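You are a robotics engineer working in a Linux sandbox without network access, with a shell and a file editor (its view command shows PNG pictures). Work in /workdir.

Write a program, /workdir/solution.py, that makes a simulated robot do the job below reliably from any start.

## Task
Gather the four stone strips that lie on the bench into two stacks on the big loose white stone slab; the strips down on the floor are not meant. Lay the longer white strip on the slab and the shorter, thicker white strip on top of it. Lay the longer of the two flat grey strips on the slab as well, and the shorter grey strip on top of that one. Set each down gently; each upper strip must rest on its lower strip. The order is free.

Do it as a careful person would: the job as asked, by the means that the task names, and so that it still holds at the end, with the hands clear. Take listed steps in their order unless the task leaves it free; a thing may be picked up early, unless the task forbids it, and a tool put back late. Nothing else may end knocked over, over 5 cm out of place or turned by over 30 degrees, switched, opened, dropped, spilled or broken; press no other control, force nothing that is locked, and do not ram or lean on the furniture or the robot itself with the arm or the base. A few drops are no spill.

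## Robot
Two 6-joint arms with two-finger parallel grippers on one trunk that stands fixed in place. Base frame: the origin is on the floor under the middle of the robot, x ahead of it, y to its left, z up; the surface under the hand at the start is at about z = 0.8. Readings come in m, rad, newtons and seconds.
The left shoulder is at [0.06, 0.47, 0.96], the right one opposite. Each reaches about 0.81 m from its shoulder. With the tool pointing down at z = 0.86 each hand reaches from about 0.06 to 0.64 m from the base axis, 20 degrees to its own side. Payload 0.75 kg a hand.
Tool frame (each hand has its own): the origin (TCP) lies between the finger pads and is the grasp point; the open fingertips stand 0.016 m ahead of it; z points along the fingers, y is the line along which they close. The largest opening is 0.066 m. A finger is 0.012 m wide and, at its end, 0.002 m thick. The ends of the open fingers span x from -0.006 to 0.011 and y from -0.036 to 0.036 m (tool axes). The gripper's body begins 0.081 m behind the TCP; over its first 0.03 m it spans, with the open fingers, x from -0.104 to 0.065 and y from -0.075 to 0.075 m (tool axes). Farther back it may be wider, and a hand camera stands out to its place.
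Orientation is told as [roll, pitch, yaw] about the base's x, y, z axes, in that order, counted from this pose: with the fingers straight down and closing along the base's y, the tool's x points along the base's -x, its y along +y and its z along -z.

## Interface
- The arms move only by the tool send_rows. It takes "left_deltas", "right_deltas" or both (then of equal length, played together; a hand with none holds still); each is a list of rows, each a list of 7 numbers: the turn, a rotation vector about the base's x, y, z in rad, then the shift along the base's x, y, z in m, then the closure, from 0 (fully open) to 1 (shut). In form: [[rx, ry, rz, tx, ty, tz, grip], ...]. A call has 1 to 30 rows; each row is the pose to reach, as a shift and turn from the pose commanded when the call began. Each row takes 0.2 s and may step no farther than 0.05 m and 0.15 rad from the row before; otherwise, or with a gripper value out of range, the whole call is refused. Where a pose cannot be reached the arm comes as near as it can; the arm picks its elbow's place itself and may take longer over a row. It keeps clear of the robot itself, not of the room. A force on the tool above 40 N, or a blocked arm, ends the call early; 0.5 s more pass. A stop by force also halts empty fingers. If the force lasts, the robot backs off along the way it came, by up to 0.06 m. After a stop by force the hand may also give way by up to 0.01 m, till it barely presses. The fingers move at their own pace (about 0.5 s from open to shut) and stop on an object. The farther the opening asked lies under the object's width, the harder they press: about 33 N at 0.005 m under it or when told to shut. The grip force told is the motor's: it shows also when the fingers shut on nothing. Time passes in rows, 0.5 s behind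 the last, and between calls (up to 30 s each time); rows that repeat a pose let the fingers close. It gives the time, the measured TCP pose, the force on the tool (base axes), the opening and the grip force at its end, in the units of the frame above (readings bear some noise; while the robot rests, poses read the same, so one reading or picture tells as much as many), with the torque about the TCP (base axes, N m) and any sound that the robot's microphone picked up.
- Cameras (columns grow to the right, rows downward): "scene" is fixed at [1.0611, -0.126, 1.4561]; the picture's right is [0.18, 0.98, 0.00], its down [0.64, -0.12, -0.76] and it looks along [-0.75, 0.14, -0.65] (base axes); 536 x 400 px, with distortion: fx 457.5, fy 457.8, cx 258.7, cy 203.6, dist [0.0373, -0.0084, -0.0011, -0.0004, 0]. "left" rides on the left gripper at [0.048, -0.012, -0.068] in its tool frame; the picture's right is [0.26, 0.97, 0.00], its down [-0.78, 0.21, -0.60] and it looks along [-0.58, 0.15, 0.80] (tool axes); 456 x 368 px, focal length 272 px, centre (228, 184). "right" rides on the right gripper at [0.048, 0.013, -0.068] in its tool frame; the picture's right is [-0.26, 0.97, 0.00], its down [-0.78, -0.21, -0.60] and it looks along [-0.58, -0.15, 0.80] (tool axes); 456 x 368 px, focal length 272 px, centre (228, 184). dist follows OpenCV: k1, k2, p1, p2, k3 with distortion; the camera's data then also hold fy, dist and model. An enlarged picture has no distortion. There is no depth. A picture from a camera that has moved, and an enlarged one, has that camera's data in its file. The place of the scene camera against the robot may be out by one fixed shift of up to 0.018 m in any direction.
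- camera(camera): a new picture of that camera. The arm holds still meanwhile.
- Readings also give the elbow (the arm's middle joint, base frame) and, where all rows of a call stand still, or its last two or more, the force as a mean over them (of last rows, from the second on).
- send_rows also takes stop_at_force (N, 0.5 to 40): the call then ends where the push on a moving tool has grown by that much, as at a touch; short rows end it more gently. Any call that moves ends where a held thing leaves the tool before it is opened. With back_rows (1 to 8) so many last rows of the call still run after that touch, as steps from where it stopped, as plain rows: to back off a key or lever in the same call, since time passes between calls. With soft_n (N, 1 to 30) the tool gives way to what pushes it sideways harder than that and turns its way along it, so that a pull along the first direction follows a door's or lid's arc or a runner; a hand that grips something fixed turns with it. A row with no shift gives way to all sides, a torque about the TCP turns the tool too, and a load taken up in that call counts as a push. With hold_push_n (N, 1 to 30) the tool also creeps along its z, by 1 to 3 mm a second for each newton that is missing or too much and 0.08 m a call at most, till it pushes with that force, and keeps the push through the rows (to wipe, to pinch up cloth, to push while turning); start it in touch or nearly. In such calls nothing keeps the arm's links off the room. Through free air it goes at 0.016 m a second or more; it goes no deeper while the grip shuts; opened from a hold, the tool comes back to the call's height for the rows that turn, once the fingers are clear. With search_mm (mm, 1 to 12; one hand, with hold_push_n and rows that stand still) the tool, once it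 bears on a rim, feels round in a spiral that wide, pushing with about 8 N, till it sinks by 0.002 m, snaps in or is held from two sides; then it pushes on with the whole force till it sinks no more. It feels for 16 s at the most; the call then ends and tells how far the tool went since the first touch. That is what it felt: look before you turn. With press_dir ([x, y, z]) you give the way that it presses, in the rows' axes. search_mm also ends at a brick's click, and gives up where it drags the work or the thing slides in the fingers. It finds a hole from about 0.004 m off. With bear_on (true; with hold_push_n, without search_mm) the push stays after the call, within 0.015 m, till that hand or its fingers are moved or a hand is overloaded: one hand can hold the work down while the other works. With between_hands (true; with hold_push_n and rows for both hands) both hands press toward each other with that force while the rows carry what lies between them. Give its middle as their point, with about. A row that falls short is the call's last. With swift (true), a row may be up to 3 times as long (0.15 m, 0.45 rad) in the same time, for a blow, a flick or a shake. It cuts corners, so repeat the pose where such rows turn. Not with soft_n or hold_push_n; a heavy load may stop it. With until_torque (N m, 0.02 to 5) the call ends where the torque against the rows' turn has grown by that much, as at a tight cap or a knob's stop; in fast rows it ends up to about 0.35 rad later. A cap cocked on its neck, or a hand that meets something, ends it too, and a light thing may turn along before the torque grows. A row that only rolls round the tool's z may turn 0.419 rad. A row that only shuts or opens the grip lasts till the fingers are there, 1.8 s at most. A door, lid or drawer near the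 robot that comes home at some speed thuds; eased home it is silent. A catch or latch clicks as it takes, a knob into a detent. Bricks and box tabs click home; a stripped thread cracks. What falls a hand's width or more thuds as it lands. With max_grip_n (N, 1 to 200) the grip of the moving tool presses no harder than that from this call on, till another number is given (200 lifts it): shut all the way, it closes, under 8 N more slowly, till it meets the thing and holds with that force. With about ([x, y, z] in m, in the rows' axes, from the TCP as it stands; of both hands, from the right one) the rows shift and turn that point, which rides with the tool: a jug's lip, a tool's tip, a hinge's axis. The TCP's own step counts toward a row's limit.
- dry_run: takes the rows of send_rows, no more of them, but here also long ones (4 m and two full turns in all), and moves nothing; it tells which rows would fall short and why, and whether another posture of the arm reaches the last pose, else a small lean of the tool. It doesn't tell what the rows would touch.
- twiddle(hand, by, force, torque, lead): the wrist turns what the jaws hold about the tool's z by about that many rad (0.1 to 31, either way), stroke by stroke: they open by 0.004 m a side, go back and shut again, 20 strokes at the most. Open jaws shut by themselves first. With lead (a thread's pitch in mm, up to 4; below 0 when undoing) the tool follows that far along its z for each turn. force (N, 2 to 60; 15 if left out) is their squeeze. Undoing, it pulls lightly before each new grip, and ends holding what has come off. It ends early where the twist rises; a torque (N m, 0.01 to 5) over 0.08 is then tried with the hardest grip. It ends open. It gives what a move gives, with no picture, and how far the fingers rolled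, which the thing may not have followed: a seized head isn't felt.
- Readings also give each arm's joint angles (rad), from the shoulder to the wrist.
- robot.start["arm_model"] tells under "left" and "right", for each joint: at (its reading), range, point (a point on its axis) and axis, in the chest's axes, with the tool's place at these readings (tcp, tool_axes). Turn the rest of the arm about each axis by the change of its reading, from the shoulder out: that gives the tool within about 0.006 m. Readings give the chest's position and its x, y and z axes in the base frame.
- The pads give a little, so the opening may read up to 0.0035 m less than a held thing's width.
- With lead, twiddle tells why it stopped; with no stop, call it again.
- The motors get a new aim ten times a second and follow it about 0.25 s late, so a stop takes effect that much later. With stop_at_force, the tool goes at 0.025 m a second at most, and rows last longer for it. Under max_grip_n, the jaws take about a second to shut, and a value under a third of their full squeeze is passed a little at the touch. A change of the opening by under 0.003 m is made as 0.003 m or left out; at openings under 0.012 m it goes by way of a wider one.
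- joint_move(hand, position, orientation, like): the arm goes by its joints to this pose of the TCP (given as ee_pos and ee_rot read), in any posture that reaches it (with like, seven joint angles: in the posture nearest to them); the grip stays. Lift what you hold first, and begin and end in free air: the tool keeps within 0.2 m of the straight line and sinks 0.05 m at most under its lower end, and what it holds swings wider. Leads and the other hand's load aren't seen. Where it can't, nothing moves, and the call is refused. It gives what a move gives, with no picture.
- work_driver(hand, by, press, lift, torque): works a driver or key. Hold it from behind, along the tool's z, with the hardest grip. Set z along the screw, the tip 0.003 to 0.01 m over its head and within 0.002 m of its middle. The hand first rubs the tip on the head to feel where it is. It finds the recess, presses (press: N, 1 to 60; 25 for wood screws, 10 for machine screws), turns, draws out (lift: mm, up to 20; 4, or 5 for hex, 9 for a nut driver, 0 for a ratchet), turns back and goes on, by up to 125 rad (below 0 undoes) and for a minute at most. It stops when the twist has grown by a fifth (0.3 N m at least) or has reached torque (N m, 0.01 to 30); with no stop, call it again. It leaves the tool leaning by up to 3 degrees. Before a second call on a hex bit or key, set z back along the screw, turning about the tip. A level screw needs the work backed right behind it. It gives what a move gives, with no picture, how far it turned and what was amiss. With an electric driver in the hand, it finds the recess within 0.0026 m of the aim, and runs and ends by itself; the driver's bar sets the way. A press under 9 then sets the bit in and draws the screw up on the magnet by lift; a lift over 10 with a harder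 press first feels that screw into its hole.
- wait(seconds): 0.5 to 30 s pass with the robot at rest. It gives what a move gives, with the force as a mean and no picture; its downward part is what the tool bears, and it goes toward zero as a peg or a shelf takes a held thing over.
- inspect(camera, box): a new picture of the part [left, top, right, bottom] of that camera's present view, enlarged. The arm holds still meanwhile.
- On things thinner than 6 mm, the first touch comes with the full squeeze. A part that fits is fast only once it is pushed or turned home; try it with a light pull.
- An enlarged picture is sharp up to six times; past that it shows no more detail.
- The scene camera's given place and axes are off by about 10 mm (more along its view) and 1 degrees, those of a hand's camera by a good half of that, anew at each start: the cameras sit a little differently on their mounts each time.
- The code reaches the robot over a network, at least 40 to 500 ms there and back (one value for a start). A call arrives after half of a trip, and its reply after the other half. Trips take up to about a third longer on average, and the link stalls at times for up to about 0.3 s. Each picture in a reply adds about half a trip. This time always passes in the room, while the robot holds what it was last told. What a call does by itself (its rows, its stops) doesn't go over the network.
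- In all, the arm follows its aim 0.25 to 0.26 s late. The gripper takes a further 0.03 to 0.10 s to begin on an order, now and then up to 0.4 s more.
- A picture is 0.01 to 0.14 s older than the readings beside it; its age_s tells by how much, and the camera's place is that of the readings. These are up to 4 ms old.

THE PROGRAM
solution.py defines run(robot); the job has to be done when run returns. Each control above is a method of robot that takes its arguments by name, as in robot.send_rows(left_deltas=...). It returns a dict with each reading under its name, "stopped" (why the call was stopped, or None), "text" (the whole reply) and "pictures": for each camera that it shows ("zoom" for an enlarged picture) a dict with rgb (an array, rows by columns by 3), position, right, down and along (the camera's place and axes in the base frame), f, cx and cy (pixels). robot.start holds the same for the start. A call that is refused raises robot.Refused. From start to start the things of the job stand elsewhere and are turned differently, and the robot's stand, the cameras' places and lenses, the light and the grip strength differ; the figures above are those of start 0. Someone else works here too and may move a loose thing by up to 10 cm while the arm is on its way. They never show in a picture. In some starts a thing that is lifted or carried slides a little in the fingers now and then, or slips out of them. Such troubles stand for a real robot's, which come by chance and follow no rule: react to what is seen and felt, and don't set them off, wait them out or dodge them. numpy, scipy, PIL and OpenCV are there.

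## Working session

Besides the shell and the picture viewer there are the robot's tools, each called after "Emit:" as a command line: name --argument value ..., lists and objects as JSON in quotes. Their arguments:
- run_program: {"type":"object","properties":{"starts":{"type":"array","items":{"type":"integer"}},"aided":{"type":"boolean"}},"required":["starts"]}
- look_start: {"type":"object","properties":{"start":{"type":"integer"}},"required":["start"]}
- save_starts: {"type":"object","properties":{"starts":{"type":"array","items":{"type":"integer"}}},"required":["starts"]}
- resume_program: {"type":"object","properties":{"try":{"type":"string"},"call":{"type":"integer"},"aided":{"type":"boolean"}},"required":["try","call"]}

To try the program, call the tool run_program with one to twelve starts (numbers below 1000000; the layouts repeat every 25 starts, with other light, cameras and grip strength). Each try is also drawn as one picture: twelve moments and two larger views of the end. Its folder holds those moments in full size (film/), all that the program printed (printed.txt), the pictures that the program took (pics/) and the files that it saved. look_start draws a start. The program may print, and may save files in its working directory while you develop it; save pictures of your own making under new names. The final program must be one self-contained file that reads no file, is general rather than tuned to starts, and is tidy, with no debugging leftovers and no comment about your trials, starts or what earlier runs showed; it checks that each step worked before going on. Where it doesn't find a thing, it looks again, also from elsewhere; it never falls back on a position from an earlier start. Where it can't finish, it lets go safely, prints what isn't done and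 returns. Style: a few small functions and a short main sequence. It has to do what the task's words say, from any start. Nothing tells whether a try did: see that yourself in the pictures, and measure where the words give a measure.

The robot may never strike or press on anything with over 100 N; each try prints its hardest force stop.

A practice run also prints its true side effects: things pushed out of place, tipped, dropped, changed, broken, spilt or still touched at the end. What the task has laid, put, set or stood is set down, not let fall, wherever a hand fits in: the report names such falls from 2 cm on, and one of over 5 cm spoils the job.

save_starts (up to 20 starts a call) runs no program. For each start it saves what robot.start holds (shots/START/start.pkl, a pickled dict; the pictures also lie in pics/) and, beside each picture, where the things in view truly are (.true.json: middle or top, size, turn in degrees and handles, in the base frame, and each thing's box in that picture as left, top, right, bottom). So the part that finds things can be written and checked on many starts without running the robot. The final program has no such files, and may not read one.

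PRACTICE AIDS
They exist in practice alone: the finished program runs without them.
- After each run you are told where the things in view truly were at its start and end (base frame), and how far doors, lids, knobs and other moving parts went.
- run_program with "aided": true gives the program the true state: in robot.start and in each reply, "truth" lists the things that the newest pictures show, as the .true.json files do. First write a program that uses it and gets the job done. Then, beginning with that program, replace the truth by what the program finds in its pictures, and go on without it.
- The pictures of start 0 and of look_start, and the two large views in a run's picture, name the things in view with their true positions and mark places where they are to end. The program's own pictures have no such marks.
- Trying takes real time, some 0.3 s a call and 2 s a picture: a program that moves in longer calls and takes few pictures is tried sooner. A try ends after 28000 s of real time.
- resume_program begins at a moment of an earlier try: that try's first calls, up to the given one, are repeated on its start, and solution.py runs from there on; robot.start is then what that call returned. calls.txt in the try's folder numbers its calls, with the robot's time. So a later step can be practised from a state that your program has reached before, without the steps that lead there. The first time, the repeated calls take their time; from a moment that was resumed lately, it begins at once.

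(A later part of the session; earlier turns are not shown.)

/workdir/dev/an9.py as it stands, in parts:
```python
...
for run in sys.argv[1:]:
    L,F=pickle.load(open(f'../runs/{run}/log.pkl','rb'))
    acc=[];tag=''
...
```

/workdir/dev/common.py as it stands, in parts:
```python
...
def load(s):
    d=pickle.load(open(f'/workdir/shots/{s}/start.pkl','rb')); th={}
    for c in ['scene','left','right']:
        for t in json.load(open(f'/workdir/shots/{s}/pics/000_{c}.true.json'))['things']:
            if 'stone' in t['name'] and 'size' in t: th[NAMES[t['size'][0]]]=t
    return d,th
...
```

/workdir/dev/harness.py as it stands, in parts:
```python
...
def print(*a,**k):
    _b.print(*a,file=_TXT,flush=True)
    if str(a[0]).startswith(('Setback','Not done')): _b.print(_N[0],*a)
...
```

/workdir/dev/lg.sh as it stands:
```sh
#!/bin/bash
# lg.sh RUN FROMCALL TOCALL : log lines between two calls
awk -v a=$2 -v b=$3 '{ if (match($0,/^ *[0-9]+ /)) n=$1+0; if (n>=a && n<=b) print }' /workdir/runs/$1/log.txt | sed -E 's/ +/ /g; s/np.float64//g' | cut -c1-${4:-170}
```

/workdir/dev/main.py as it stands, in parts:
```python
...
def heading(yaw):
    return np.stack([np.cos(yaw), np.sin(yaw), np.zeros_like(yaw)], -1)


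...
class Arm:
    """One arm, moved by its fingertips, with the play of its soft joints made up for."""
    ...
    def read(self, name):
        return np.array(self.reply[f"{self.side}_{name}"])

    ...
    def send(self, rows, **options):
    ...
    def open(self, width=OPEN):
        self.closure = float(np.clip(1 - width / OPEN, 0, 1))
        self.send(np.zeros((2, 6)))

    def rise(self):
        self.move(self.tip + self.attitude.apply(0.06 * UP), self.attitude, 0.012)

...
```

Emit:
run_program --starts '[230,231,232,233,234,235,236,237]' --aided true

```text
start 230: the program ran to its end; ended at 500 s after 307 calls; force stops 0; side effects: none; picture: runs/031_start230/film.png
truly, at the start (base frame, m): stone strip middle [0.474, 0.258, 0.81], turned -2.0 degrees; white stone slab middle [0.394, 0.015, 0.807], turned -166.0 degrees; stone strip middle [0.384, 0.442, 0.815], turned -162.0 degrees; broken stone strip middle [0.45, -0.21, 0.806], turned -180.0 degrees; broken stone strip middle [0.561, -0.31, 0.806], turned 158.0 degrees; rubber stamp middle [0.45, -0.49, 0.839], turned 90.0 degrees; batch card middle [0.72, -0.15, 0.801], turned 90.0 degrees
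truly, at the end (base frame, m): stone strip middle [0.366, 0.066, 0.825], turned 34.0 degrees; white stone slab middle [0.394, 0.014, 0.807], turned -166.0 degrees; stone strip middle [0.362, 0.064, 0.85], turned -147.0 degrees; broken stone strip middle [0.387, -0.054, 0.821], turned -139.0 degrees; broken stone strip middle [0.386, -0.053, 0.833], turned -139.0 degrees; rubber stamp middle [0.45, -0.49, 0.839], turned 90.0 degrees
truly, parts that move: bench scale tare button slides from 0 (shut) to 2 (open) mm: -0 at the start, -0 to -0 on the way, -0 at the end
35 Setback: TEST DROP of long grey at step 3 of 4
37 Setback: the long grey strip slipped out of the fingers.
92 Setback: the short grey strip has been moved.
125 Setback: TEST DROP of short grey at step 5 of 5
127 Setback: the short grey strip slipped out of the fingers.
178 Setback: TEST DROP of long white at step 5 of 5
180 Setback: the long white strip slipped out of the fingers.
245 Setback: TEST DROP of short white at step 4 of 8
247 Setback: the short white strip slipped out of the fingers.

start 231: the program ran to its end; ended at 596 s after 330 calls; force stops 0; side effects: none; picture: runs/031_start231/film.png
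truly, at the start (base frame, m): stone strip middle [0.415, 0.336, 0.81], turned -6.0 degrees; white stone slab middle [0.441, 0.057, 0.807], turned 11.0 degrees; stone strip middle [0.381, 0.414, 0.815], turned 172.0 degrees; broken stone strip middle [0.413, -0.212, 0.806], turned 2.0 degrees; broken stone strip middle [0.45, -0.26, 0.806], turned -180.0 degrees; spanner middle [0.665, 0.2, 0.804], turned 94.0 degrees
truly, at the end (base frame, m): stone strip middle [0.433, 0.1, 0.825], turned 34.0 degrees; white stone slab middle [0.441, 0.057, 0.807], turned 11.0 degrees; stone strip middle [0.428, 0.098, 0.85], turned -146.0 degrees; broken stone strip middle [0.412, -0.022, 0.821], turned 34.0 degrees; broken stone strip middle [0.412, -0.021, 0.833], turned -144.0 degrees; rubber stamp middle [0.45, -0.44, 0.839], turned 90.0 degrees
truly, parts that move: bench scale tare button slides from 0 (shut) to 2 (open) mm: -0 at the start, -0 to -0 on the way, -0 at the end; spray bottle trigger turns from 0 (shut) to 20 (open) degrees: -0 at the start, -0 to -0 on the way, -0 at the end
34 Setback: TEST DROP of long grey at step 4 of 4
36 Setback: the long grey strip slipped out of the fingers.
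107 Setback: TEST DROP of short grey at step 5 of 5
109 Setback: the short grey strip slipped out of the fingers.
200 Setback: TEST DROP of long white at step 5 of 5
202 Setback: the long white strip slipped out of the fingers.
264 Setback: the short white strip slipped out of the fingers.

start 232: the program ran to its end; ended at 1399 s after 835 calls; force stops 10, the hardest at 51 N; side effects: strip tipped; picture: runs/031_start232/film.png
truly, at the start (base frame, m): stone strip middle [0.382, 0.296, 0.81], turned -174.0 degrees; white stone slab middle [0.356, 0.064, 0.807], turned 81.0 degrees; stone strip middle [0.343, 0.475, 0.815], turned -148.0 degrees; broken stone strip middle [0.499, -0.172, 0.806], turned -10.0 degrees; broken stone strip middle [0.361, -0.363, 0.806], turned -60.0 degrees; spanner middle [0.665, 0.2, 0.804], turned 94.0 degrees; bench scale tare button middle [0.734, 0.145, 0.819], slid to -0.0 (shut 0.0, open 0.002)
truly, at the end (base frame, m): stone strip middle [0.353, 0.111, 0.825], turned 125.0 degrees; white stone slab middle [0.356, 0.064, 0.807], turned 81.0 degrees; stone strip middle [0.338, 0.493, 0.813], turned -148.0 degrees; broken stone strip middle [0.309, 0.008, 0.821], turned -59.0 degrees; broken stone strip middle [0.307, 0.014, 0.833], turned -59.0 degrees; rubber stamp middle [0.45, -0.44, 0.839], turned 90.0 degrees
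truly, parts that move: bench scale tare button slides from 0 (shut) to 2 (open) mm: -0 at the start, -0 to -0 on the way, -0 at the end; spray bottle trigger turns from 0 (shut) to 20 (open) degrees: -0 at the start, -0 to -0 on the way, -0 at the end
36 Setback: TEST DROP of long grey at step 3 of 6
38 Setback: the long grey strip slipped out of the fingers.
108 Setback: the short grey strip slipped out of the fingers.
207 Setback: TEST DROP of long white at step 2 of 5
209 Setback: the long white strip slipped out of the fingers.
244 Setback: a finger landed on something beside the long white strip.
313 Setback: TEST DROP of short white at step 6 of 8
315 Setback: the short white strip slipped out of the fingers.
367 Setback: the short white strip lay on its side.
419 Setback: the short white strip lay on its side.
465 Setback: the short white strip lay on its side.
512 Setback: the short white strip lay on its side.
560 Setback: the short white strip lay on its side.
607 Setback: the short white strip lay on its side.
633 Setback: the rolled short white strip slipped out of the fingers.
684 Setback: the short white strip lay on its side.
730 Setback: the short white strip lay on its side.
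781 Setback: the short white strip lay on its side.
828 Setback: the short white strip lay on its side.
835 Not done: the short white strip doesn't rest on the long white strip.

start 233: the program ran to its end; ended at 1019 s after 562 calls; force stops 0; side effects: none; picture: runs/031_start233/film.png
truly, at the start (base frame, m): stone strip middle [0.492, 0.25, 0.81], turned 174.0 degrees; white stone slab middle [0.421, 0.04, 0.807], turned 7.0 degrees; stone strip middle [0.531, 0.345, 0.815], turned -15.0 degrees; broken stone strip middle [0.489, -0.192, 0.806], turned 9.0 degrees; broken stone strip middle [0.391, -0.343, 0.806], turned -41.0 degrees
truly, at the end (base frame, m): stone strip middle [0.418, 0.097, 0.825], turned -154.0 degrees; white stone slab middle [0.421, 0.04, 0.807], turned 7.0 degrees; stone strip middle [0.416, 0.096, 0.85], turned 26.0 degrees; broken stone strip middle [0.401, -0.016, 0.821], turned 25.0 degrees; broken stone strip middle [0.403, -0.012, 0.833], turned 26.0 degrees; rubber stamp middle [0.5, -0.49, 0.839], turned 90.0 degrees
truly, parts that move: bench scale tare button slides from 0 (shut) to 2 (open) mm: -0 at the start, -0 to -0 on the way, -0 at the end
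36 Setback: TEST DROP of long grey at step 4 of 5
38 Setback: the long grey strip slipped out of the fingers.
109 Setback: TEST DROP of short grey at step 2 of 7
111 Setback: the short grey strip slipped out of the fingers.
207 Setback: TEST DROP of long white at step 2 of 4
209 Setback: the long white strip slipped out of the fingers.
248 Setback: a finger landed on something beside the long white strip.
284 Setback: a finger landed on something beside the long white strip.
322 Setback: a finger landed on something beside the long white strip.
360 Setback: a finger landed on something beside the long white strip.
438 Setback: TEST DROP of short white at step 4 of 6
440 Setback: the short white strip slipped out of the fingers.
497 Setback: the short white strip lay on its side.

start 234: the program ran to its end; ended at 489 s after 302 calls; force stops 0; side effects: none; picture: runs/031_start234/film.png
truly, at the start (base frame, m): stone strip middle [0.492, 0.289, 0.81], turned -177.0 degrees; white stone slab middle [0.388, 0.038, 0.807], turned 88.0 degrees; stone strip middle [0.413, 0.45, 0.815], turned 86.0 degrees; broken stone strip middle [0.53, -0.178, 0.806], turned -2.0 degrees; broken stone strip middle [0.339, -0.259, 0.806], turned -14.0 degrees; batch card middle [0.72, -0.15, 0.801], turned 90.0 degrees; spanner middle [0.665, 0.15, 0.804], turned 94.0 degrees
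truly, at the end (base frame, m): stone strip middle [0.378, 0.099, 0.825], turned 131.0 degrees; white stone slab middle [0.388, 0.038, 0.807], turned 88.0 degrees; stone strip middle [0.383, 0.095, 0.85], turned 131.0 degrees; broken stone strip middle [0.373, -0.038, 0.821], turned -32.0 degrees; broken stone strip middle [0.368, -0.033, 0.833], turned -31.0 degrees; rubber stamp middle [0.45, -0.49, 0.839], turned 90.0 degrees
truly, parts that move: bench scale tare button slides from 0 (shut) to 2 (open) mm: -0 at the start, -0 to -0 on the way, -0 at the end; spray bottle trigger turns from 0 (shut) to 20 (open) degrees: -0 at the start, -0 to -0 on the way, -0 at the end
30 Setback: TEST DROP of long grey at step 3 of 5
32 Setback: the long grey strip slipped out of the fingers.
97 Setback: TEST DROP of short grey at step 5 of 5
99 Setback: the short grey strip slipped out of the fingers.
154 Setback: TEST DROP of long white at step 5 of 5
156 Setback: the long white strip slipped out of the fingers.
234 Setback: TEST DROP of short white at step 5 of 8
236 Setback: the short white strip slipped out of the fingers.

start 235: the program ran to its end; ended at 555 s after 284 calls; force stops 0; side effects: strip tipped; stone strip was let fall 3 cm into its place; picture: runs/031_start235/film.png
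truly, at the start (base frame, m): stone strip middle [0.503, 0.229, 0.81], turned -2.0 degrees; white stone slab middle [0.45, 0.017, 0.807], turned 5.0 degrees; stone strip middle [0.403, 0.349, 0.815], turned 161.0 degrees; broken stone strip middle [0.532, -0.216, 0.806], turned -170.0 degrees; broken stone strip middle [0.435, -0.305, 0.806], turned 166.0 degrees; grease-spotted tile middle [0.42, 0.7, 0.805], turned 90.0 degrees; scored tile middle [0.64, 0.67, 0.805], turned 87.0 degrees; slurry-stained tile middle [0.64, 0.83, 0.805], turned 92.0 degrees; rubber stamp middle [0.5, -0.49, 0.839], turned 90.0 degrees; green belt button middle [0.63, 0.99, 0.882], slid to -0.0 (shut 0.0, open 0.005)
truly, at the end (base frame, m): stone strip middle [0.47, 0.187, 0.817], turned 2.0 degrees; white stone slab middle [0.45, 0.017, 0.807], turned 5.0 degrees; stone strip middle [0.403, 0.349, 0.815], turned 161.0 degrees; broken stone strip middle [0.405, -0.046, 0.821], turned -152.0 degrees; broken stone strip middle [0.41, -0.043, 0.833], turned -153.0 degrees; rubber stamp middle [0.5, -0.49, 0.839], turned 90.0 degrees
truly, parts that move: green belt button slides from 0 (shut) to 5 (open) mm: -0 at the start, -0 to -0 on the way, -0 at the end; bench scale tare button slides from 0 (shut) to 2 (open) mm: -0 at the start, -0 to -0 on the way, -0 at the end; spray bottle trigger turns from 0 (shut) to 20 (open) degrees: -0 at the start, -0 to -0 on the way, -0 at the end
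37 Setback: TEST DROP of long grey at step 5 of 5
39 Setback: the long grey strip slipped out of the fingers.
112 Setback: TEST DROP of short grey at step 4 of 6
114 Setback: the short grey strip slipped out of the fingers.
148 Setback: a finger landed on something beside the short grey strip.
237 Setback: TEST DROP of long white at step 2 of 4
239 Setback: the long white strip slipped out of the fingers.
284 Not done: the long white strip doesn't rest on the slab.
284 Not done: the short white strip doesn't rest on the long white strip.

start 236: the program ran to its end; ended at 611 s after 348 calls; force stops 0; side effects: none; picture: runs/031_start236/film.png
truly, at the start (base frame, m): stone strip middle [0.4, 0.25, 0.81], turned 180.0 degrees; white stone slab middle [0.404, -0.061, 0.807], turned 179.0 degrees; stone strip middle [0.303, 0.428, 0.815], turned -73.0 degrees; broken stone strip middle [0.363, -0.263, 0.806], turned 5.0 degrees; broken stone strip middle [0.331, -0.418, 0.806], turned -107.0 degrees; spanner middle [0.615, 0.15, 0.804], turned 94.0 degrees; bench scale tare button middle [0.684, 0.095, 0.819], slid to -0.0 (shut 0.0, open 0.002); rubber stamp middle [0.4, -0.49, 0.839], turned 90.0 degrees; batch card middle [0.67, -0.15, 0.801], turned 90.0 degrees
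truly, at the end (base frame, m): stone strip middle [0.372, -0.002, 0.825], turned 171.0 degrees; white stone slab middle [0.404, -0.061, 0.807], turned 179.0 degrees; stone strip middle [0.376, -0.002, 0.85], turned -8.0 degrees; broken stone strip middle [0.366, -0.13, 0.821], turned 0.0 degrees; broken stone strip middle [0.372, -0.127, 0.833], turned -179.0 degrees; rubber stamp middle [0.4, -0.49, 0.839], turned 90.0 degrees; ink pad middle [0.54, -0.46, 0.808], turned 90.0 degrees
truly, parts that move: bench scale tare button slides from 0 (shut) to 2 (open) mm: -0 at the start, -0 to -0 on the way, -0 at the end; spray bottle trigger turns from 0 (shut) to 20 (open) degrees: -0 at the start, -0 to -0 on the way, -0 at the end
26 Setback: TEST DROP of long grey at step 1 of 3
28 Setback: the long grey strip slipped out of the fingers.
59 Setback: a finger landed on something beside the long grey strip.
121 Setback: TEST DROP of short grey at step 3 of 6
123 Setback: the short grey strip slipped out of the fingers.
208 Setback: TEST DROP of long white at step 2 of 5
210 Setback: the long white strip slipped out of the fingers.
284 Setback: TEST DROP of short white at step 6 of 9
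286 Setback: the short white strip slipped out of the fingers.

start 237: the program ran to its end; ended at 558 s after 322 calls; force stops 0; side effects: none; picture: runs/031_start237/film.png
truly, at the start (base frame, m): stone strip middle [0.393, 0.185, 0.81], turned 1.0 degrees; white stone slab middle [0.391, -0.02, 0.807], turned -7.0 degrees; stone strip middle [0.517, 0.335, 0.815], turned 174.0 degrees; broken stone strip middle [0.377, -0.227, 0.806], turned -168.0 degrees; broken stone strip middle [0.358, -0.343, 0.806], turned -17.0 degrees; spanner middle [0.665, 0.15, 0.804], turned 94.0 degrees; rubber stamp middle [0.45, -0.49, 0.839], turned 90.0 degrees; bench scale tare button middle [0.734, 0.095, 0.819], slid to -0.0 (shut 0.0, open 0.002)
truly, at the end (base frame, m): stone strip middle [0.393, 0.041, 0.825], turned 10.0 degrees; white stone slab middle [0.391, -0.02, 0.807], turned -7.0 degrees; stone strip middle [0.397, 0.041, 0.85], turned -169.0 degrees; broken stone strip middle [0.368, -0.085, 0.821], turned -168.0 degrees; broken stone strip middle [0.356, -0.084, 0.833], turned 11.0 degrees; rubber stamp middle [0.45, -0.49, 0.839], turned 90.0 degrees
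truly, parts that move: bench scale tare button slides from 0 (shut) to 2 (open) mm: -0 at the start, -0 to -0 on the way, -0 at the end
29 Setback: TEST DROP of long grey at step 2 of 3
31 Setback: the long grey strip slipped out of the fingers.
79 Setback: the short grey strip has been moved.
104 Setback: TEST DROP of short grey at step 2 of 7
106 Setback: the short grey strip slipped out of the fingers.
189 Setback: TEST DROP of long white at step 3 of 3
191 Setback: the long white strip slipped out of the fingers.
259 Setback: TEST DROP of short white at step 6 of 7
261 Setback: the short white strip slipped out of the fingers.
```

```bash
cd /workdir/dev; ./lg.sh 031_start235 228 284 200 | grep -v "search.go"
```

```text
228 left pick.feel_down tip [0.5032 0.2314 0.8004] yaw -2.9 err [ 10. 10. -12.] [-3.6 0.8 -2.5] F [-5.7 3. 10.6] w 0.0576 
229 left pick.feel_down tip [0.5051 0.2303 0.8005] yaw -1.0 err [-4. 7. 20.] [-1.7 -0.3 3.1] F [-21.7 10.4 17. ] w 0.0587 
 grip Grip(name='long white', lean=(0.08726646259971647), hang=(0.0007049103582457139)) offset [0.0034 0.0009 0. ] mount [ 0.006 -0.0026 0.0013]
 TRUTH long white [0.498, 0.232, 0.842] -3.0 tilt 1 [0.829, 0.854]
233 left carry.g.go tip [0.5027 0.2326 0.8322] yaw -2.0 err [10. 29. 4.] [ -4. 2. -13.6] F [ 1.3 -0.9 -14.6] w 0.0337 
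 TRUTH long white [0.505, 0.229, 0.853] -3.0 tilt 1 [0.841, 0.866]
234 left carry.g.go tip [0.5092 0.2301 0.8443] yaw -2.5 err [-2. -2. -6.] [ 2.5 -0.5 -1.4] F [ 6.7 -3.4 -12.9] w 0.0337 
 TRUTH long white [0.485, 0.195, 0.858] -3.0 tilt 1 [0.845, 0.871]
235 left carry.g.go tip [0.4905 0.1954 0.8487] yaw -2.4 err [ 2. -4. -3.] [-0.2 0.7 3. ] F [-10.6 6.8 -7.3] w 0.0337 
 TRUTH long white [0.472, 0.157, 0.863] 3.0 tilt 2 [0.849, 0.877]
236 left carry.g.go tip [0.4771 0.1582 0.8536] yaw 3.6 err [ 8. -13. -2.] [ 2.4 -0.6 7.9] F [-16.6 13.9 -6. ] w 0.0337 
 TRUTH long white [0.472, 0.156, 0.858] 3.0 tilt 1 [0.845, 0.872]
237 left carry.g.go tip [0.4776 0.1576 0.8492] yaw 3.7 err [ -1. -12. -0.] [ 2.9 -1.3 3.5] F [ 1.9 -1.4 0.9] w 0.0337 
Setback: TEST DROP of long white at step 2 of 4
 TRUTH long white [0.47, 0.187, 0.817] 2.0 tilt 90 [0.8, 0.834]
Setback: the long white strip slipped out of the fingers.
241 left withdraw.rise tip [0.4741 0.152 0.9123] yaw 3.7 err [-8. -9. 0.] [ 2.6 -5.9 4.3] F [ 0.9 -0.9 -7.9] w 0.02 
243 left withdraw.go tip [0.2339 0.2966 1.0489] yaw 0.2 err [-16. -26. 3.] [ 3.9 -3.4 18.9] F [ 8.8 -7.7 4.5] w 0.0659 
265 left survey.search.withdraw.go tip [0.2291 0.3032 1.0301] yaw 0.0 err [18. 2. -0.] [-0.9 3.2 0.1] F [-7.1 7.8 -5.1] w 0.0659 
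284 right survey.search.withdraw.go tip [ 0.2299 -0.3011 1.0237] yaw 0.0 err [-14. 25. 0.] [-0.1 -1.1 -6.3] F [-6.1 -8.3 -5.7] w 0.0661 
284 SURVEY {'slab': [0.49], 'long white': [0.14, 0.09, 0.15, 0.14, 0.09, 0.15], 'short white': [0.43, 0.12, 0.5, 0.43, 0.12, 0.5], 'long white@': [0.16, 0.29, 0.29, -0.03, 0.08, 0.12, 0.1, 0.04, -0.06
 short grey [ 0.4078 -0.0408 0.827 ] 27.7 truth [0.41, -0.043, 0.833] -153.0 tilt 0
 long grey [ 0.4078 -0.0408 0.815 ] 27.7 truth [0.405, -0.046, 0.821] -152.0 tilt 0
 slab [0.4494 0.0215 0.8 ] 5.1 truth [0.45, 0.017, 0.807] 5.0 tilt 0
 short white [0.4001 0.351 0.8 ] 161.2 truth [0.403, 0.349, 0.815] 161.0 tilt 0
Not done: the long white strip doesn't rest on the slab.
Not done: the short white strip doesn't rest on the long white strip.
```

```bash
cd /workdir/dev; ./lg.sh 031_start232 310 372 170 | grep -v "carry.go\|hover.go"
```

```text
310 left carry.g.go tip [0.3514 0.3417 0.8647] yaw 29.1 err [ 6. -1. 0.] [ 1. 0.9 -0.8] F [ -1.1 1.7 -15.2] w 0.0258 
 TRUTH short white [0.348, 0.295, 0.878] -169.0 tilt 0 [0.863, 0.893]
311 left carry.g.go tip [0.3505 0.2963 0.8637] yaw 13.0 err [-1. 11. 4.] [-0.5 0.9 -1.8] F [-13.4 8.6 -7.2] w 0.0258 
 TRUTH short white [0.348, 0.249, 0.877] 174.0 tilt 0 [0.862, 0.893]
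312 left carry.g.go tip [0.3507 0.2504 0.8627] yaw -3.7 err [-1. 16. -3.] [-0.9 0.4 -2.9] F [-12.7 10. -6.1] w 0.0258 
 TRUTH short white [0.35, 0.204, 0.877] 158.0 tilt 0 [0.861, 0.892]
313 left carry.g.go tip [0.3523 0.2045 0.862 ] yaw -20.2 err [ 4. 10. -7.] [ 0.1 -0.1 -3.5] F [-12.6 11.9 -6. ] w 0.0258 
Setback: TEST DROP of short white at step 6 of 8
 TRUTH short white [0.384, 0.257, 0.813] 146.0 tilt 90 [0.8, 0.826]
Setback: the short white strip slipped out of the fingers.
317 left withdraw.rise tip [0.3562 0.2012 0.9219] yaw -20.7 err [-3. -5. -8.] [ 2.9 -2.7 0.1] F [-2.2 1.2 -9.5] w 0.0201 
319 left withdraw.go tip [0.2343 0.2969 1.0403] yaw -0.1 err [ -9. -16. -2.] [ 4.3 -3.1 10.3] F [10. -7.7 5.2] w 0.0657 
322 SURVEY {'slab': [0.43], 'long white': [0.44, 0.18, 0.45, 0.43, 0.18, 0.31], 'short white': [0.27, 0.2, 0.28, 0.44, 0.2, 0.45]} checked {'short grey'}
 short grey [ 0.3033 -0.0178 0.827 ] -58.8 truth [0.307, 0.014, 0.833] -59.0 tilt 0
 long grey [ 0.3033 -0.0178 0.815 ] -58.8 truth [0.309, 0.008, 0.821] -59.0 tilt 0
 slab [0.3508 0.0395 0.8 ] 82.3 truth [0.356, 0.064, 0.807] 81.0 tilt 0
 short white [0.3797 0.2289 0.8 ] -33.4 truth [0.384, 0.257, 0.813] 146.0 tilt 90
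 long white [0.3462 0.0868 0.815 ] -54.4 truth [0.353, 0.111, 0.825] 125.0 tilt 0
=== PICK short white
323 left pick.overview.go tip [0.2696 0.3367 0.91 ] yaw -33.6 err [14. 14. -2.] [-4. 1.9 -5. ] F [ 1.1 -2.7 7.2] w 0.0657 
 fit#205 pick.overview.locate ['short white'] [0.377 0.2627 0.8 ] yaw -32.2 score 0.46/1.00 tilt [ 1. -0.] 0.2s
 fit#206 pick.overview.locate ['rolled short white'] [0.3869 0.2583 0.8 ] yaw -32.1 score 0.51/1.00 tilt [0.1 0.4] 0.2s
 fit#207 pick.hover.locate ['rolled short white'] [0.3842 0.2566 0.8 ] yaw -32.0 score 0.32/0.64 tilt [0.2 0.3] 0.1s
 CHANGE short white 0.0 call 331
332 left pick.feel_down tip [0.3857 0.2551 0.8411] yaw -32.0 err [-0. -0. 1.] [ 1.5 -1.5 -0.2] F [ 3.9 -1.5 6.2] w 0.0537 
333 left pick.feel_down tip [0.3822 0.2569 0.8288] yaw -32.0 err [4. 6. 1.] [-2. 0.3 -2.3] F [ 3.7 -2.1 6.3] w 0.0537 
334 left pick.feel_down tip [0.3821 0.2587 0.8153] yaw -32.0 err [ 8. 14. 1.] [-2. 2.1 -3.6] F [-0.8 -1.5 5.5] w 0.0537 
335 left pick.feel_down tip [0.3843 0.258 0.8065] yaw -31.9 err [4. 0. 2.] [ 0.1 1.4 -2.6] F [ 4.2 -1.8 6.1] w 0.0537 
336 left pick.feel_down tip [0.3835 0.2572 0.8007] yaw -31.9 err [-0. -0. 2.] [-0.7 0.6 -3. ] F [0.8 0.5 5.7] w 0.0537 
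337 left pick.feel_down tip [0.3843 0.2567 0.8008] yaw -33.0 err [ -1. -2. -17.] [0.1 0.1 2.9] F [-17.8 15. 14.2] w 0.0534 
 grip Grip(name='rolled short white', lean=(0.0), hang=(0.0007999999999999119)) offset [0.0072 0.0293 0. ] mount [-0.0041 0.0014 0.0025]
 TRUTH short white [0.38, 0.258, 0.853] 146.0 tilt 90 [0.839, 0.867]
 TRUTH short white [0.374, 0.304, 0.861] 146.0 tilt 90 [0.848, 0.875]
 TRUTH short white [0.362, 0.351, 0.859] 152.0 tilt 90 [0.845, 0.872]
 TRUTH short white [0.355, 0.398, 0.86] 173.0 tilt 90 [0.844, 0.875]
 TRUTH short white [0.346, 0.445, 0.861] -167.0 tilt 90 [0.844, 0.877]
 TRUTH short white [0.337, 0.492, 0.861] -147.0 tilt 90 [0.845, 0.878]
 TRUTH short white [0.335, 0.495, 0.854] -147.0 tilt 90 [0.839, 0.87]
346 left stand_up.feel_down tip [0.3379 0.4961 0.8423] yaw 35.0 err [ 3. -10. 8.] [0.7 2.6 3.2] F [ 1.7 -0.2 2.8] w 0.0297 
 TRUTH short white [0.336, 0.495, 0.845] -147.0 tilt 90 [0.829, 0.86]
347 left stand_up.feel_down tip [0.3381 0.4959 0.8326] yaw 35.0 err [ 1. -2. 0.] [ 0.2 -0.2 0.3] F [3.5 0.4 3.2] w 0.0297 
 TRUTH short white [0.334, 0.493, 0.834] -147.0 tilt 90 [0.82, 0.848]
348 left stand_up.feel_down tip [0.3364 0.4935 0.8215] yaw 34.8 err [-1. 2. 5.] [-0.8 -0.1 -1.1] F [3.4 1. 3.3] w 0.0297 
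 TRUTH short white [0.334, 0.493, 0.824] -148.0 tilt 90 [0.811, 0.838]
349 left stand_up.feel_down tip [0.3359 0.4936 0.8123] yaw 34.1 err [-2. 3. -8.] [-1.4 0.1 -0.9] F [4.7 0.3 2.3] w 0.0297 
 TRUTH short white [0.334, 0.493, 0.82] -148.0 tilt 90 [0.805, 0.834]
350 left stand_up.feel_down tip [0.3365 0.4937 0.8077] yaw 34.6 err [ 0. -4. 1.] [-0.7 0.2 -0. ] F [4.6 0.6 1.8] w 0.0297 
 TRUTH short white [0.335, 0.492, 0.816] -147.0 tilt 90 [0.802, 0.83]
351 left stand_up.feel_down tip [0.3373 0.493 0.804 ] yaw 34.8 err [2. 1. 4.] [ 0.1 -0.5 -0.9] F [-10.7 -0.3 -1.1] w 0.0297 
352 left stand_up.feel_down tip [0.3358 0.4926 0.8014] yaw 34.7 err [-1. 8. 3.] [-1.4 -0.9 -0.4] F [ 3.5 -1.1 3.1] w 0.0297 
353 left stand_up.feel_down tip [0.336 0.4932 0.8006] yaw 34.6 err [-8. 3. 1.] [-1.2 -0.4 1.3] F [ 4. -2.1 17.9] w 0.0297 
356 left stand_up.rise tip [0.3408 0.4949 0.8649] yaw 34.5 err [ 8. -21. -2.] [4.8 1.3 4. ] F [ -2.2 -0.8 -10.3] w 0.0498 
358 left stand_up.tap.go tip [0.344 0.4849 0.8554] yaw 34.5 err [ 4. -6. -1.] [ 2.5 -0.1 -0.6] F [-10.3 -0.3 0.6] w 0.0 
359 left stand_up.tap.feel_down tip [0.3434 0.4858 0.8465] yaw 34.5 err [ 2. -5. -1.] [1.9 0.9 1.1] F [ 3.8 -0.2 6.2] w 0.0 
360 left stand_up.tap.feel_down tip [0.3415 0.4858 0.8373] yaw 34.5 err [ 2. -2. -1.] [-0.1 0.9 -1. ] F [ 3.8 -0.2 6.4] w 0.0 
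361 left stand_up.tap.feel_down tip [0.3403 0.4844 0.8316] yaw 34.4 err [-5. 7. -3.] [-1.2 -0.5 -1.1] F [-0.6 -0.4 5.4] w 0.0 
362 left stand_up.tap.feel_down tip [0.342 0.4856 0.8288] yaw 35.0 err [2. 4. 8.] [ 0.4 0.7 -0.6] F [2.9 1.6 7. ] w 0.0 
363 left stand_up.tap.feel_down tip [0.3417 0.4851 0.8258] yaw 34.6 err [ 3. -1. 1.] [ 0.2 0.2 -0.9] F [ 3.7 1.6 17. ] w 0.0 
367 left stand_up.rise tip [0.3419 0.4847 0.8857] yaw 34.7 err [5. 8. 6.] [-1.5 0.6 -0.9] F [-1.7 0.7 -9.7] w 0.0 
Setback: the short white strip lay on its side.
369 left withdraw.rise tip [0.3418 0.4845 0.9467] yaw 34.8 err [-0. -0. 1.] [-0.4 0.5 0.1] F [ -1.4 -0.1 -10.5] w 0.0201 
371 left withdraw.go tip [0.2316 0.3005 1.0275] yaw 0.4 err [12. 5. 7.] [ 1.6 0.5 -2.5] F [-6.5 7.5 -8.6] w 0.066 
```

```bash
cd /workdir/dev; cat > t42.py <<'E'
import pickle,glob,numpy as np
np.set_printoptions(suppress=True,precision=1,linewidth=200)
N={.297:'long white',.239:'short white',.301:'long grey',.201:'short grey',.315:'slab'}
for d in sorted(glob.glob('../runs/02[3-9]*')+glob.glob('../runs/03*')):
    try: L,F=pickle.load(open(d+'/log.pkl','rb'))
    except Exception: continue
    prev=None; T={}
    for i,(name,where,kw,r) in enumerate(L):
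        B=dict(T)
        for t in r.get('truth',[]) or []:
            if 'stone' in t['name'] and t.get('size') and t['size'][0] in N: T[N[t['size'][0]]]=t
        if where=='stand_up' and name=='send_rows':
            s='left' if 'left_deltas' in kw else 'right'
            sh=np.array([.06,.47 if s=='left' else -.47,.96])
            ro=[(n,B[n]['tilt'],T[n]['tilt']) for n in B if B[n]['tilt']>45]
            print(d[8:],i+1,s,'dist',round(np.linalg.norm(np.array(prev[s+'_ee_pos'])-sh),2),'F0',np.array(prev[s+'_contact_force']),'F',np.array(r[s+'_contact_force']),'moved',(np.array(r[s+'_ee_pos'])-prev[s+'_ee_pos'])*1e3,ro,(r['stopped'] or '')[:60])
        if name=='send_rows': prev=r
E
python3 t42.py
```

```text
023_start175 444 left dist 0.51 F0 [-0.8 -0.6  6.6] F [-15.    8.2   5.2] moved [ -0.4 -39.5 -26.1] [('short white', 90, 0)] 
023_start178 397 left dist 0.44 F0 [-3.  -0.9  8. ] F [18.2  1.   1.7] moved [-44.6  -0.2 -26. ] [('short white', 90, 0)] 
023_start183 390 left dist 0.51 F0 [ 1.  -0.7  6.8] F [-9.7  4.6  3.7] moved [-11.8 -42.1 -23.3] [('short white', 90, 0)] 
023_start185 344 left dist 0.39 F0 [-3.6  3.6  6.2] F [ 6.6 -3.9  0.7] moved [ -0.5 -32.    0.6] [('short white', 90, 90)] stopped in row 12 (left hand): the force on the tool passed 
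023_start185 394 left dist 0.39 F0 [-9.   4.6  2.8] F [-2.9  2.1  5.9] moved [-14.9 -42.8 -22.2] [('short white', 90, 0)] 
024_start175 339 left dist 0.51 F0 [1.6 0.5 6. ] F [-16.   10.4   5.1] moved [ -1.3 -37.8 -26.1] [('short white', 90, 0)] 
027_start211 149 right dist 0.32 F0 [-6.6 -2.6  8.6] F [-1.6  0.5 -9.1] moved [-12.2   4.2  -7.6] [('short grey', 90, 0)] stopped in row 10 (right hand): the force on the tool passed
027_start212 290 left dist 0.5 F0 [1.2 1.8 7.2] F [-17.5   9.3   7.3] moved [ -7.6 -39.1 -25.9] [('short white', 90, 0), ('short grey', 180, 180)] 
027_start213 333 left dist 0.38 F0 [ 1.9 -0.7  8.9] F [-12.6   2.9   3.1] moved [  2.3 -39.2 -26.7] [('short white', 70, 0), ('short grey', 180, 180)] 
027_start214 230 right dist 0.36 F0 [5.7 1.5 4.2] F [4.8 0.3 5.4] moved [-16.4  26.6 -13.8] [('short grey', 90, 0)] 
027_start214 422 left dist 0.37 F0 [1.8 1.1 4.3] F [-9.   7.1  4.2] moved [-17.5 -40.1 -23.8] [('short white', 90, 0)] 
027_start215 297 left dist 0.42 F0 [ 0.3 -0.5  6.9] F [-12.4   4.2   3.4] moved [ -5.3 -43.3 -23.8] [('short white', 90, 0), ('short grey', 180, 180)] 
027_start216 214 right dist 0.44 F0 [ 3.5 -0.2  4.8] F [20.2  3.5 17.2] moved [-22.9  -3.4   0.4] [('short grey', 107, 90)] 
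027_start216 268 right dist 0.44 F0 [0.5 1.3 3.6] F [15.5  1.9 -0.4] moved [-33.   -9.1 -19.6] [('short grey', 90, 90)] 
027_start216 335 right dist 0.44 F0 [ 1.1 -2.3  6.4] F [17.9  3.2  0. ] moved [-32.1  -7.1 -19.5] [('short grey', 90, 0)] 
029_start209 56 left dist 0.48 F0 [-2.7 -1.3  7.5] F [-20.3  11.7   5. ] moved [  3.8 -48.3 -34. ] [('long white', 90, 0)] 
031_start232 366 left dist 0.31 F0 [2.8 0.4 3.7] F [ 3.8 -0.9  0.7] moved [ 2.4 -0.8  0.7] [('short white', 90, 90)] stopped in row 5 (left hand): the force on the tool passed i
031_start232 418 left dist 0.31 F0 [-2.9 -1.   5.2] F [-1.8 -0.8 -2.5] moved [ 1.8 -1.   0.2] [('short white', 90, 90)] stopped in row 4 (left hand): the force on the tool passed i
031_start232 464 left dist 0.31 F0 [-0.8  0.2  8.7] F [-2.5 -0.2 -1.1] moved [ 1.2 -1.   0.3] [('short white', 90, 90)] stopped in row 4 (left hand): the force on the tool passed i
031_start232 511 left dist 0.31 F0 [-3.   1.5  5.3] F [ 4.4 -0.8  0.5] moved [ 1.8 -0.6  0.4] [('short white', 90, 90)] stopped in row 5 (left hand): the force on the tool passed i
031_start232 559 left dist 0.31 F0 [-1.3  1.8  4.9] F [ 2.1 -1.5  0. ] moved [ 1.4 -0.8  0.3] [('short white', 90, 90)] stopped in row 4 (left hand): the force on the tool passed i
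031_start232 606 left dist 0.31 F0 [-1.2  3.7  8.1] F [ 2.  -0.9 -0.1] moved [ 1.9 -0.9  0.3] [('short white', 90, 90)] stopped in row 4 (left hand): the force on the tool passed i
031_start232 683 left dist 0.31 F0 [-1.5  1.6  8.7] F [-3.  -1.8 -2.5] moved [ 1.7 -1.5  0.2] [('short white', 90, 90)] stopped in row 4 (left hand): the force on the tool passed i
031_start232 729 left dist 0.31 F0 [3.4 1.7 6. ] F [-1.6 -0.9 -0.1] moved [ 1.  -1.4  0. ] [('short white', 90, 90)] stopped in row 4 (left hand): the force on the tool passed i
031_start232 780 left dist 0.31 F0 [ 3.7 -3.6  5.6] F [ 1.7 -1.3  0.6] moved [ 1.6 -1.   0.4] [('short white', 90, 90)] stopped in row 5 (left hand): the force on the tool passed i
031_start232 827 left dist 0.31 F0 [ 0.5 -0.5  2.8] F [ 2.5 -2.  -0.2] moved [ 2.9 -2.8  0.2] [('short white', 90, 90)] stopped in row 5 (left hand): the force on the tool passed i
031_start233 496 left dist 0.51 F0 [-4.2  2.5  6.4] F [-7.   2.6  3.9] moved [-10.6 -42.6 -23.9] [('short white', 90, 0)] 
```

```bash
cd /workdir/dev; cat > /tmp/extra.py <<'E'

def _run(robot):
    arm=Arm(robot,'left'); arm.closure=1.0
    r=robot.wait(seconds=0.5); arm.reply=r
    back=-heading(np.radians(34.6)+np.pi/2); width=.026
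    _b.print('tip',arm.tip,_TRUTH.get('short white'))
    arm.send(np.outer(np.r_[[0]*6,np.linspace(0,1.7*width,22)],np.r_[0,0,0,back]),hold_push_n=8,press_dir=[0,0,-1])
    _b.print('tip',arm.tip,arm.read('contact_force'),arm.reply['stopped'],_TRUTH.get('short white'))
    arm.rise(); robot.camera(camera='scene')
    _b.print('tip',arm.tip,_TRUTH.get('short white'))
E
cat main.py harness.py /tmp/extra.py resume.py > ../solution.py; sed -n 363,367p ../runs/031_start232/calls.txt
```

```text
363 624.3 s send_rows
364 625.4 s send_rows
365 626.5 s send_rows
366 628.1 s send_rows
367 630.2 s send_rows
```

Emit:
resume_program --try "031_start232" --call 365 --aided true

```text
start 232: the program ran to its end; ended at 637 s after 5 calls; force stops 0; side effects: none; picture: runs/032_start232/film.png
truly, at the start (base frame, m): stone strip middle [0.382, 0.296, 0.81], turned -174.0 degrees; white stone slab middle [0.356, 0.064, 0.807], turned 81.0 degrees; stone strip middle [0.343, 0.475, 0.815], turned -148.0 degrees; broken stone strip middle [0.499, -0.172, 0.806], turned -10.0 degrees; broken stone strip middle [0.361, -0.363, 0.806], turned -60.0 degrees; spanner middle [0.665, 0.2, 0.804], turned 94.0 degrees; bench scale tare button middle [0.734, 0.145, 0.819], slid to -0.0 (shut 0.0, open 0.002)
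truly, at the end (base frame, m): stone strip middle [0.353, 0.111, 0.825], turned 125.0 degrees; white stone slab middle [0.356, 0.064, 0.807], turned 81.0 degrees; stone strip middle [0.341, 0.477, 0.815], turned -148.0 degrees; broken stone strip middle [0.309, 0.008, 0.821], turned -59.0 degrees; broken stone strip middle [0.307, 0.014, 0.833], turned -59.0 degrees; finished tile middle [0.59, 0.56, 0.805], turned 91.0 degrees; grease-spotted tile middle [0.37, 0.75, 0.805], turned 90.0 degrees; rubber stamp middle [0.45, -0.44, 0.839], turned 90.0 degrees; scored tile middle [0.59, 0.72, 0.805], turned 87.0 degrees; wax block middle [0.73, 0.55, 0.815], turned 94.0 degrees; spanner middle [0.665, 0.2, 0.804], turned 94.0 degrees; spray bottle middle [0.78, 0.39, 0.935], turned -100.0 degrees; sponge middle [0.73, 0.7, 0.816]; felt buffing block middle [0.8, 0.55, 0.818], turned 84.0 degrees; spray bottle trigger middle [0.786, 0.426, 1.025], turned to -0.0 degrees (shut 0.0, open 20.0)
truly, parts that move: bench scale tare button slides from 0 (shut) to 2 (open) mm: -0 at the start, -0 to -0 on the way, -0 at the end; spray bottle trigger turns from 0 (shut) to 20 (open) degrees: -0 at the start, -0 to -0 on the way, -0 at the end
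tip [0.3415 0.485  0.8263] {'name': 'stone strip', 'centre': [0.333, 0.492, 0.813], 'size': [0.239, 0.026, 0.03], 'yaw': -148.0, 'tilt': 90, 'foot_top_z': [0.8, 0.826]}
tip [0.3559 0.4546 0.7998] [-27.3   8.5  19.6] None {'name': 'stone strip', 'centre': [0.341, 0.477, 0.815], 'size': [0.239, 0.026, 0.03], 'yaw': -148.0, 'tilt': 0, 'foot_top_z': [0.8, 0.83]}
tip [0.3647 0.4485 0.8547] {'name': 'stone strip', 'centre': [0.341, 0.477, 0.815], 'size': [0.239, 0.026, 0.03], 'yaw': -148.0, 'tilt': 0, 'foot_top_z': [0.8, 0.83]}
```

```bash
cd /workdir/dev; python3 - <<'E'
import pickle,numpy as np
tab=[]
for run,c,w in (('023_start175',444,.026),('027_start211',149,.02),('027_start216',268,.02),('023_start185',344,.026),('027_start214',230,.02)):
    L,_=pickle.load(open(f'../runs/{run}/log.pkl','rb')); name,where,kw,r=L[c-1]; assert where=='stand_up'
    s='left' if 'left_deltas' in kw else 'right'; v=np.array(kw[s+'_deltas'][-1][3:5]); v/=np.linalg.norm(v)
    tab.append((s,[float(x) for x in L[c-2][3][s+'_ee_pos']],[*map(float,v),0.],w))
open('/tmp/extra.py','w').write(f'''

def _run(robot):
    r=robot.wait(seconds=0.5)
    side,_,back,width=min({tab!r},key=lambda t:np.linalg.norm(np.subtract(r[t[0]+'_ee_pos'],t[1])))
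    arm=Arm(robot,side); arm.closure=1.0; arm.reply=r; n='short white' if width>.025 else 'short grey'
    robot.camera(camera='scene')
    _b.print('tip',arm.tip,_TRUTH.get(n))
    arm.send(np.outer(np.r_[[0]*6,np.linspace(0,1.7*width,22)],np.r_[0,0,0,back]),hold_push_n=8,press_dir=[0,0,-1])
    _b.print('tip',arm.tip,arm.read('contact_force'),arm.reply['stopped'])
    arm.rise(); robot.camera(camera='scene')
    _b.print(_TRUTH.get(n))
''')
E
cat main.py harness.py /tmp/extra.py resume.py > ../solution.py
```

```text
(no output)
```

Emit:
resume_program --try "027_start211" --call 148 --aided true

```text
start 211: the program ran to its end; ended at 266 s after 6 calls; force stops 0; side effects: none; picture: runs/033_start211/film.png
truly, at the start (base frame, m): stone strip middle [0.4, 0.25, 0.81], turned -180.0 degrees; white stone slab middle [0.404, -0.061, 0.807], turned 179.0 degrees; stone strip middle [0.303, 0.428, 0.815], turned -73.0 degrees; broken stone strip middle [0.363, -0.263, 0.806], turned 5.0 degrees; broken stone strip middle [0.331, -0.418, 0.806], turned -107.0 degrees; spanner middle [0.615, 0.15, 0.804], turned 94.0 degrees; rubber stamp middle [0.4, -0.49, 0.839], turned 90.0 degrees; bench scale tare button middle [0.684, 0.095, 0.819], slid to -0.0 (shut 0.0, open 0.002)
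truly, at the end (base frame, m): stone strip middle [0.4, 0.25, 0.81], turned -180.0 degrees; white stone slab middle [0.404, -0.061, 0.807], turned 179.0 degrees; stone strip middle [0.303, 0.428, 0.815], turned -73.0 degrees; broken stone strip middle [0.376, -0.136, 0.821], turned -10.0 degrees; broken stone strip middle [0.354, -0.396, 0.806], turned -104.0 degrees; rubber stamp middle [0.4, -0.49, 0.839], turned 90.0 degrees; ink pad middle [0.54, -0.46, 0.808], turned 90.0 degrees; tile crate middle [0.75, -0.37, 0.86], turned 90.0 degrees; batch card middle [0.67, -0.15, 0.801], turned 90.0 degrees
truly, parts that move: bench scale tare button slides from 0 (shut) to 2 (open) mm: -0 at the start, -0 to -0 on the way, -0 at the end
tip [ 0.3522 -0.4193  0.8202] {'name': 'broken stone strip', 'centre': [0.361, -0.398, 0.81], 'size': [0.201, 0.02, 0.012], 'yaw': -107.0, 'tilt': 90, 'foot_top_z': [0.8, 0.82]}
tip [ 0.328  -0.4108  0.8   ] [16.6 -2.7  4.8] None
{'name': 'broken stone strip', 'centre': [0.354, -0.396, 0.806], 'size': [0.201, 0.02, 0.012], 'yaw': -104.0, 'tilt': 0, 'foot_top_z': [0.8, 0.812]}
```

Emit:
resume_program --try "027_start216" --call 267 --aided true

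```text
start 216: the program ran to its end; ended at 522 s after 6 calls; force stops 0; side effects: none; picture: runs/034_start216/film.png
truly, at the start (base frame, m): stone strip middle [0.52, 0.292, 0.81], turned -4.0 degrees; white stone slab middle [0.496, 0.08, 0.807], turned -14.0 degrees; stone strip middle [0.408, 0.442, 0.815], turned -43.0 degrees; broken stone strip middle [0.58, -0.161, 0.806], turned 2.0 degrees; broken stone strip middle [0.428, -0.309, 0.806], turned -80.0 degrees; rubber stamp middle [0.5, -0.44, 0.839], turned 90.0 degrees
truly, at the end (base frame, m): stone strip middle [0.52, 0.292, 0.81], turned -4.0 degrees; white stone slab middle [0.496, 0.08, 0.807], turned -14.0 degrees; stone strip middle [0.408, 0.442, 0.815], turned -43.0 degrees; broken stone strip middle [0.419, 0.032, 0.821], turned 13.0 degrees; broken stone strip middle [0.445, -0.301, 0.806], turned -78.0 degrees; rubber stamp middle [0.5, -0.44, 0.839], turned 90.0 degrees; ink pad middle [0.64, -0.41, 0.808], turned 90.0 degrees; batch card middle [0.77, -0.1, 0.801], turned 90.0 degrees; tile crate middle [0.85, -0.32, 0.86], turned 90.0 degrees
truly, parts that move: bench scale tare button slides from 0 (shut) to 2 (open) mm: -0 at the start, -0 to -0 on the way, -0 at the end
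tip [ 0.4446 -0.2946  0.8223] {'name': 'broken stone strip', 'centre': [0.45, -0.3, 0.81], 'size': [0.201, 0.02, 0.012], 'yaw': -79.0, 'tilt': 90, 'foot_top_z': [0.8, 0.82]}
tip [ 0.4189 -0.3019  0.8029] [16.7  2.8 10.3] None
{'name': 'broken stone strip', 'centre': [0.445, -0.301, 0.806], 'size': [0.201, 0.02, 0.012], 'yaw': -78.0, 'tilt': 0, 'foot_top_z': [0.8, 0.812]}
```

Emit:
resume_program --try "023_start175" --call 443 --aided true

```text
start 175: the program ran to its end; ended at 819 s after 6 calls; force stops 0; side effects: strip tipped; picture: runs/035_start175/film.png
truly, at the start (base frame, m): stone strip middle [0.441, 0.219, 0.81], turned 6.0 degrees; white stone slab middle [0.444, -0.022, 0.807], turned 169.0 degrees; stone strip middle [0.522, 0.31, 0.815], turned 7.0 degrees; broken stone strip middle [0.466, -0.249, 0.806], turned 10.0 degrees; broken stone strip middle [0.394, -0.345, 0.806], turned -177.0 degrees; rubber stamp middle [0.45, -0.49, 0.839], turned 90.0 degrees
truly, at the end (base frame, m): stone strip middle [0.421, 0.026, 0.825], turned -5.0 degrees; white stone slab middle [0.444, -0.022, 0.807], turned 169.0 degrees; stone strip middle [0.535, 0.33, 0.813], turned 6.0 degrees; broken stone strip middle [0.423, -0.079, 0.821], turned 3.0 degrees; broken stone strip middle [0.394, -0.345, 0.806], turned -177.0 degrees; spanner middle [0.665, 0.15, 0.804], turned 94.0 degrees; finished tile middle [0.59, 0.51, 0.805], turned 91.0 degrees; spray bottle middle [0.78, 0.34, 0.935], turned -100.0 degrees; bench scale tare button middle [0.734, 0.095, 0.819], slid to -0.0 (shut 0.0, open 0.002); wax block middle [0.73, 0.5, 0.815], turned 94.0 degrees; bench scale middle [0.82, 0.15, 0.809], turned -90.0 degrees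; felt buffing block middle [0.8, 0.5, 0.818], turned 84.0 degrees; rubber stamp middle [0.45, -0.49, 0.839], turned 90.0 degrees; marble offcut middle [0.751, -0.023, 0.805], turned 64.0 degrees; scored tile middle [0.59, 0.67, 0.805], turned 87.0 degrees; marble offcut middle [0.82, -0.001, 0.805], turned 3.0 degrees
truly, parts that move: bench scale tare button slides from 0 (shut) to 2 (open) mm: -0 at the start, -0 to -0 on the way, -0 at the end
tip [0.5335 0.3215 0.8279] {'name': 'stone strip', 'centre': [0.534, 0.33, 0.813], 'size': [0.239, 0.026, 0.03], 'yaw': 7.0, 'tilt': 90, 'foot_top_z': [0.8, 0.826]}
tip [0.5344 0.291  0.8016] [-23.7  15.   13.7] None
{'name': 'stone strip', 'centre': [0.535, 0.33, 0.813], 'size': [0.239, 0.026, 0.03], 'yaw': 6.0, 'tilt': 90, 'foot_top_z': [0.8, 0.826]}
```

Emit:
resume_program --try "023_start185" --call 343 --aided true

```text
start 185: the program ran to its end; ended at 588 s after 6 calls; force stops 0; side effects: strip tipped; picture: runs/036_start185/film.png
truly, at the start (base frame, m): stone strip middle [0.503, 0.229, 0.81], turned -2.0 degrees; white stone slab middle [0.45, 0.017, 0.807], turned 5.0 degrees; stone strip middle [0.403, 0.349, 0.815], turned 161.0 degrees; broken stone strip middle [0.532, -0.216, 0.806], turned -170.0 degrees; broken stone strip middle [0.435, -0.305, 0.806], turned 166.0 degrees
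truly, at the end (base frame, m): stone strip middle [0.433, 0.082, 0.825], turned 23.0 degrees; white stone slab middle [0.45, 0.017, 0.807], turned 5.0 degrees; stone strip middle [0.427, 0.349, 0.813], turned 164.0 degrees; broken stone strip middle [0.436, -0.034, 0.821], turned -155.0 degrees; broken stone strip middle [0.438, -0.033, 0.833], turned -155.0 degrees; finished tile middle [0.64, 0.51, 0.805], turned 91.0 degrees; spanner middle [0.715, 0.15, 0.804], turned 94.0 degrees; rubber stamp middle [0.5, -0.49, 0.839], turned 90.0 degrees; wax block middle [0.78, 0.5, 0.815], turned 94.0 degrees; scored tile middle [0.64, 0.67, 0.805], turned 87.0 degrees; spray bottle middle [0.83, 0.34, 0.935], turned -100.0 degrees
truly, parts that move: bench scale tare button slides from 0 (shut) to 2 (open) mm: -0 at the start, -0 to -0 on the way, -0 at the end
tip [0.4147 0.3569 0.8268] {'name': 'stone strip', 'centre': [0.429, 0.356, 0.813], 'size': [0.239, 0.026, 0.03], 'yaw': 162.0, 'tilt': 90, 'foot_top_z': [0.8, 0.826]}
tip [0.4023 0.3175 0.8007] [-2.9  6.7 25.9] None
{'name': 'stone strip', 'centre': [0.427, 0.349, 0.813], 'size': [0.239, 0.026, 0.03], 'yaw': 164.0, 'tilt': 90, 'foot_top_z': [0.8, 0.826]}
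```

```bash
cd /workdir/dev; sed -i 's/hold_push_n=8/hold_push_n=16/' /tmp/extra.py; cat main.py harness.py /tmp/extra.py resume.py > ../solution.py; grep -n hold_push_n ../solution.py | cut -c1-160
```

```text
808:                arm.send(np.outer(np.r_[[0] * 8, np.linspace(0, 0.04, 12)], np.r_[0, 0, 0, away]), hold_push_n=10, press_dir=[0, 0, -1])
1028:    arm.send(np.outer(np.r_[[0]*6,np.linspace(0,1.7*width,22)],np.r_[0,0,0,back]),hold_push_n=16,press_dir=[0,0,-1])
```

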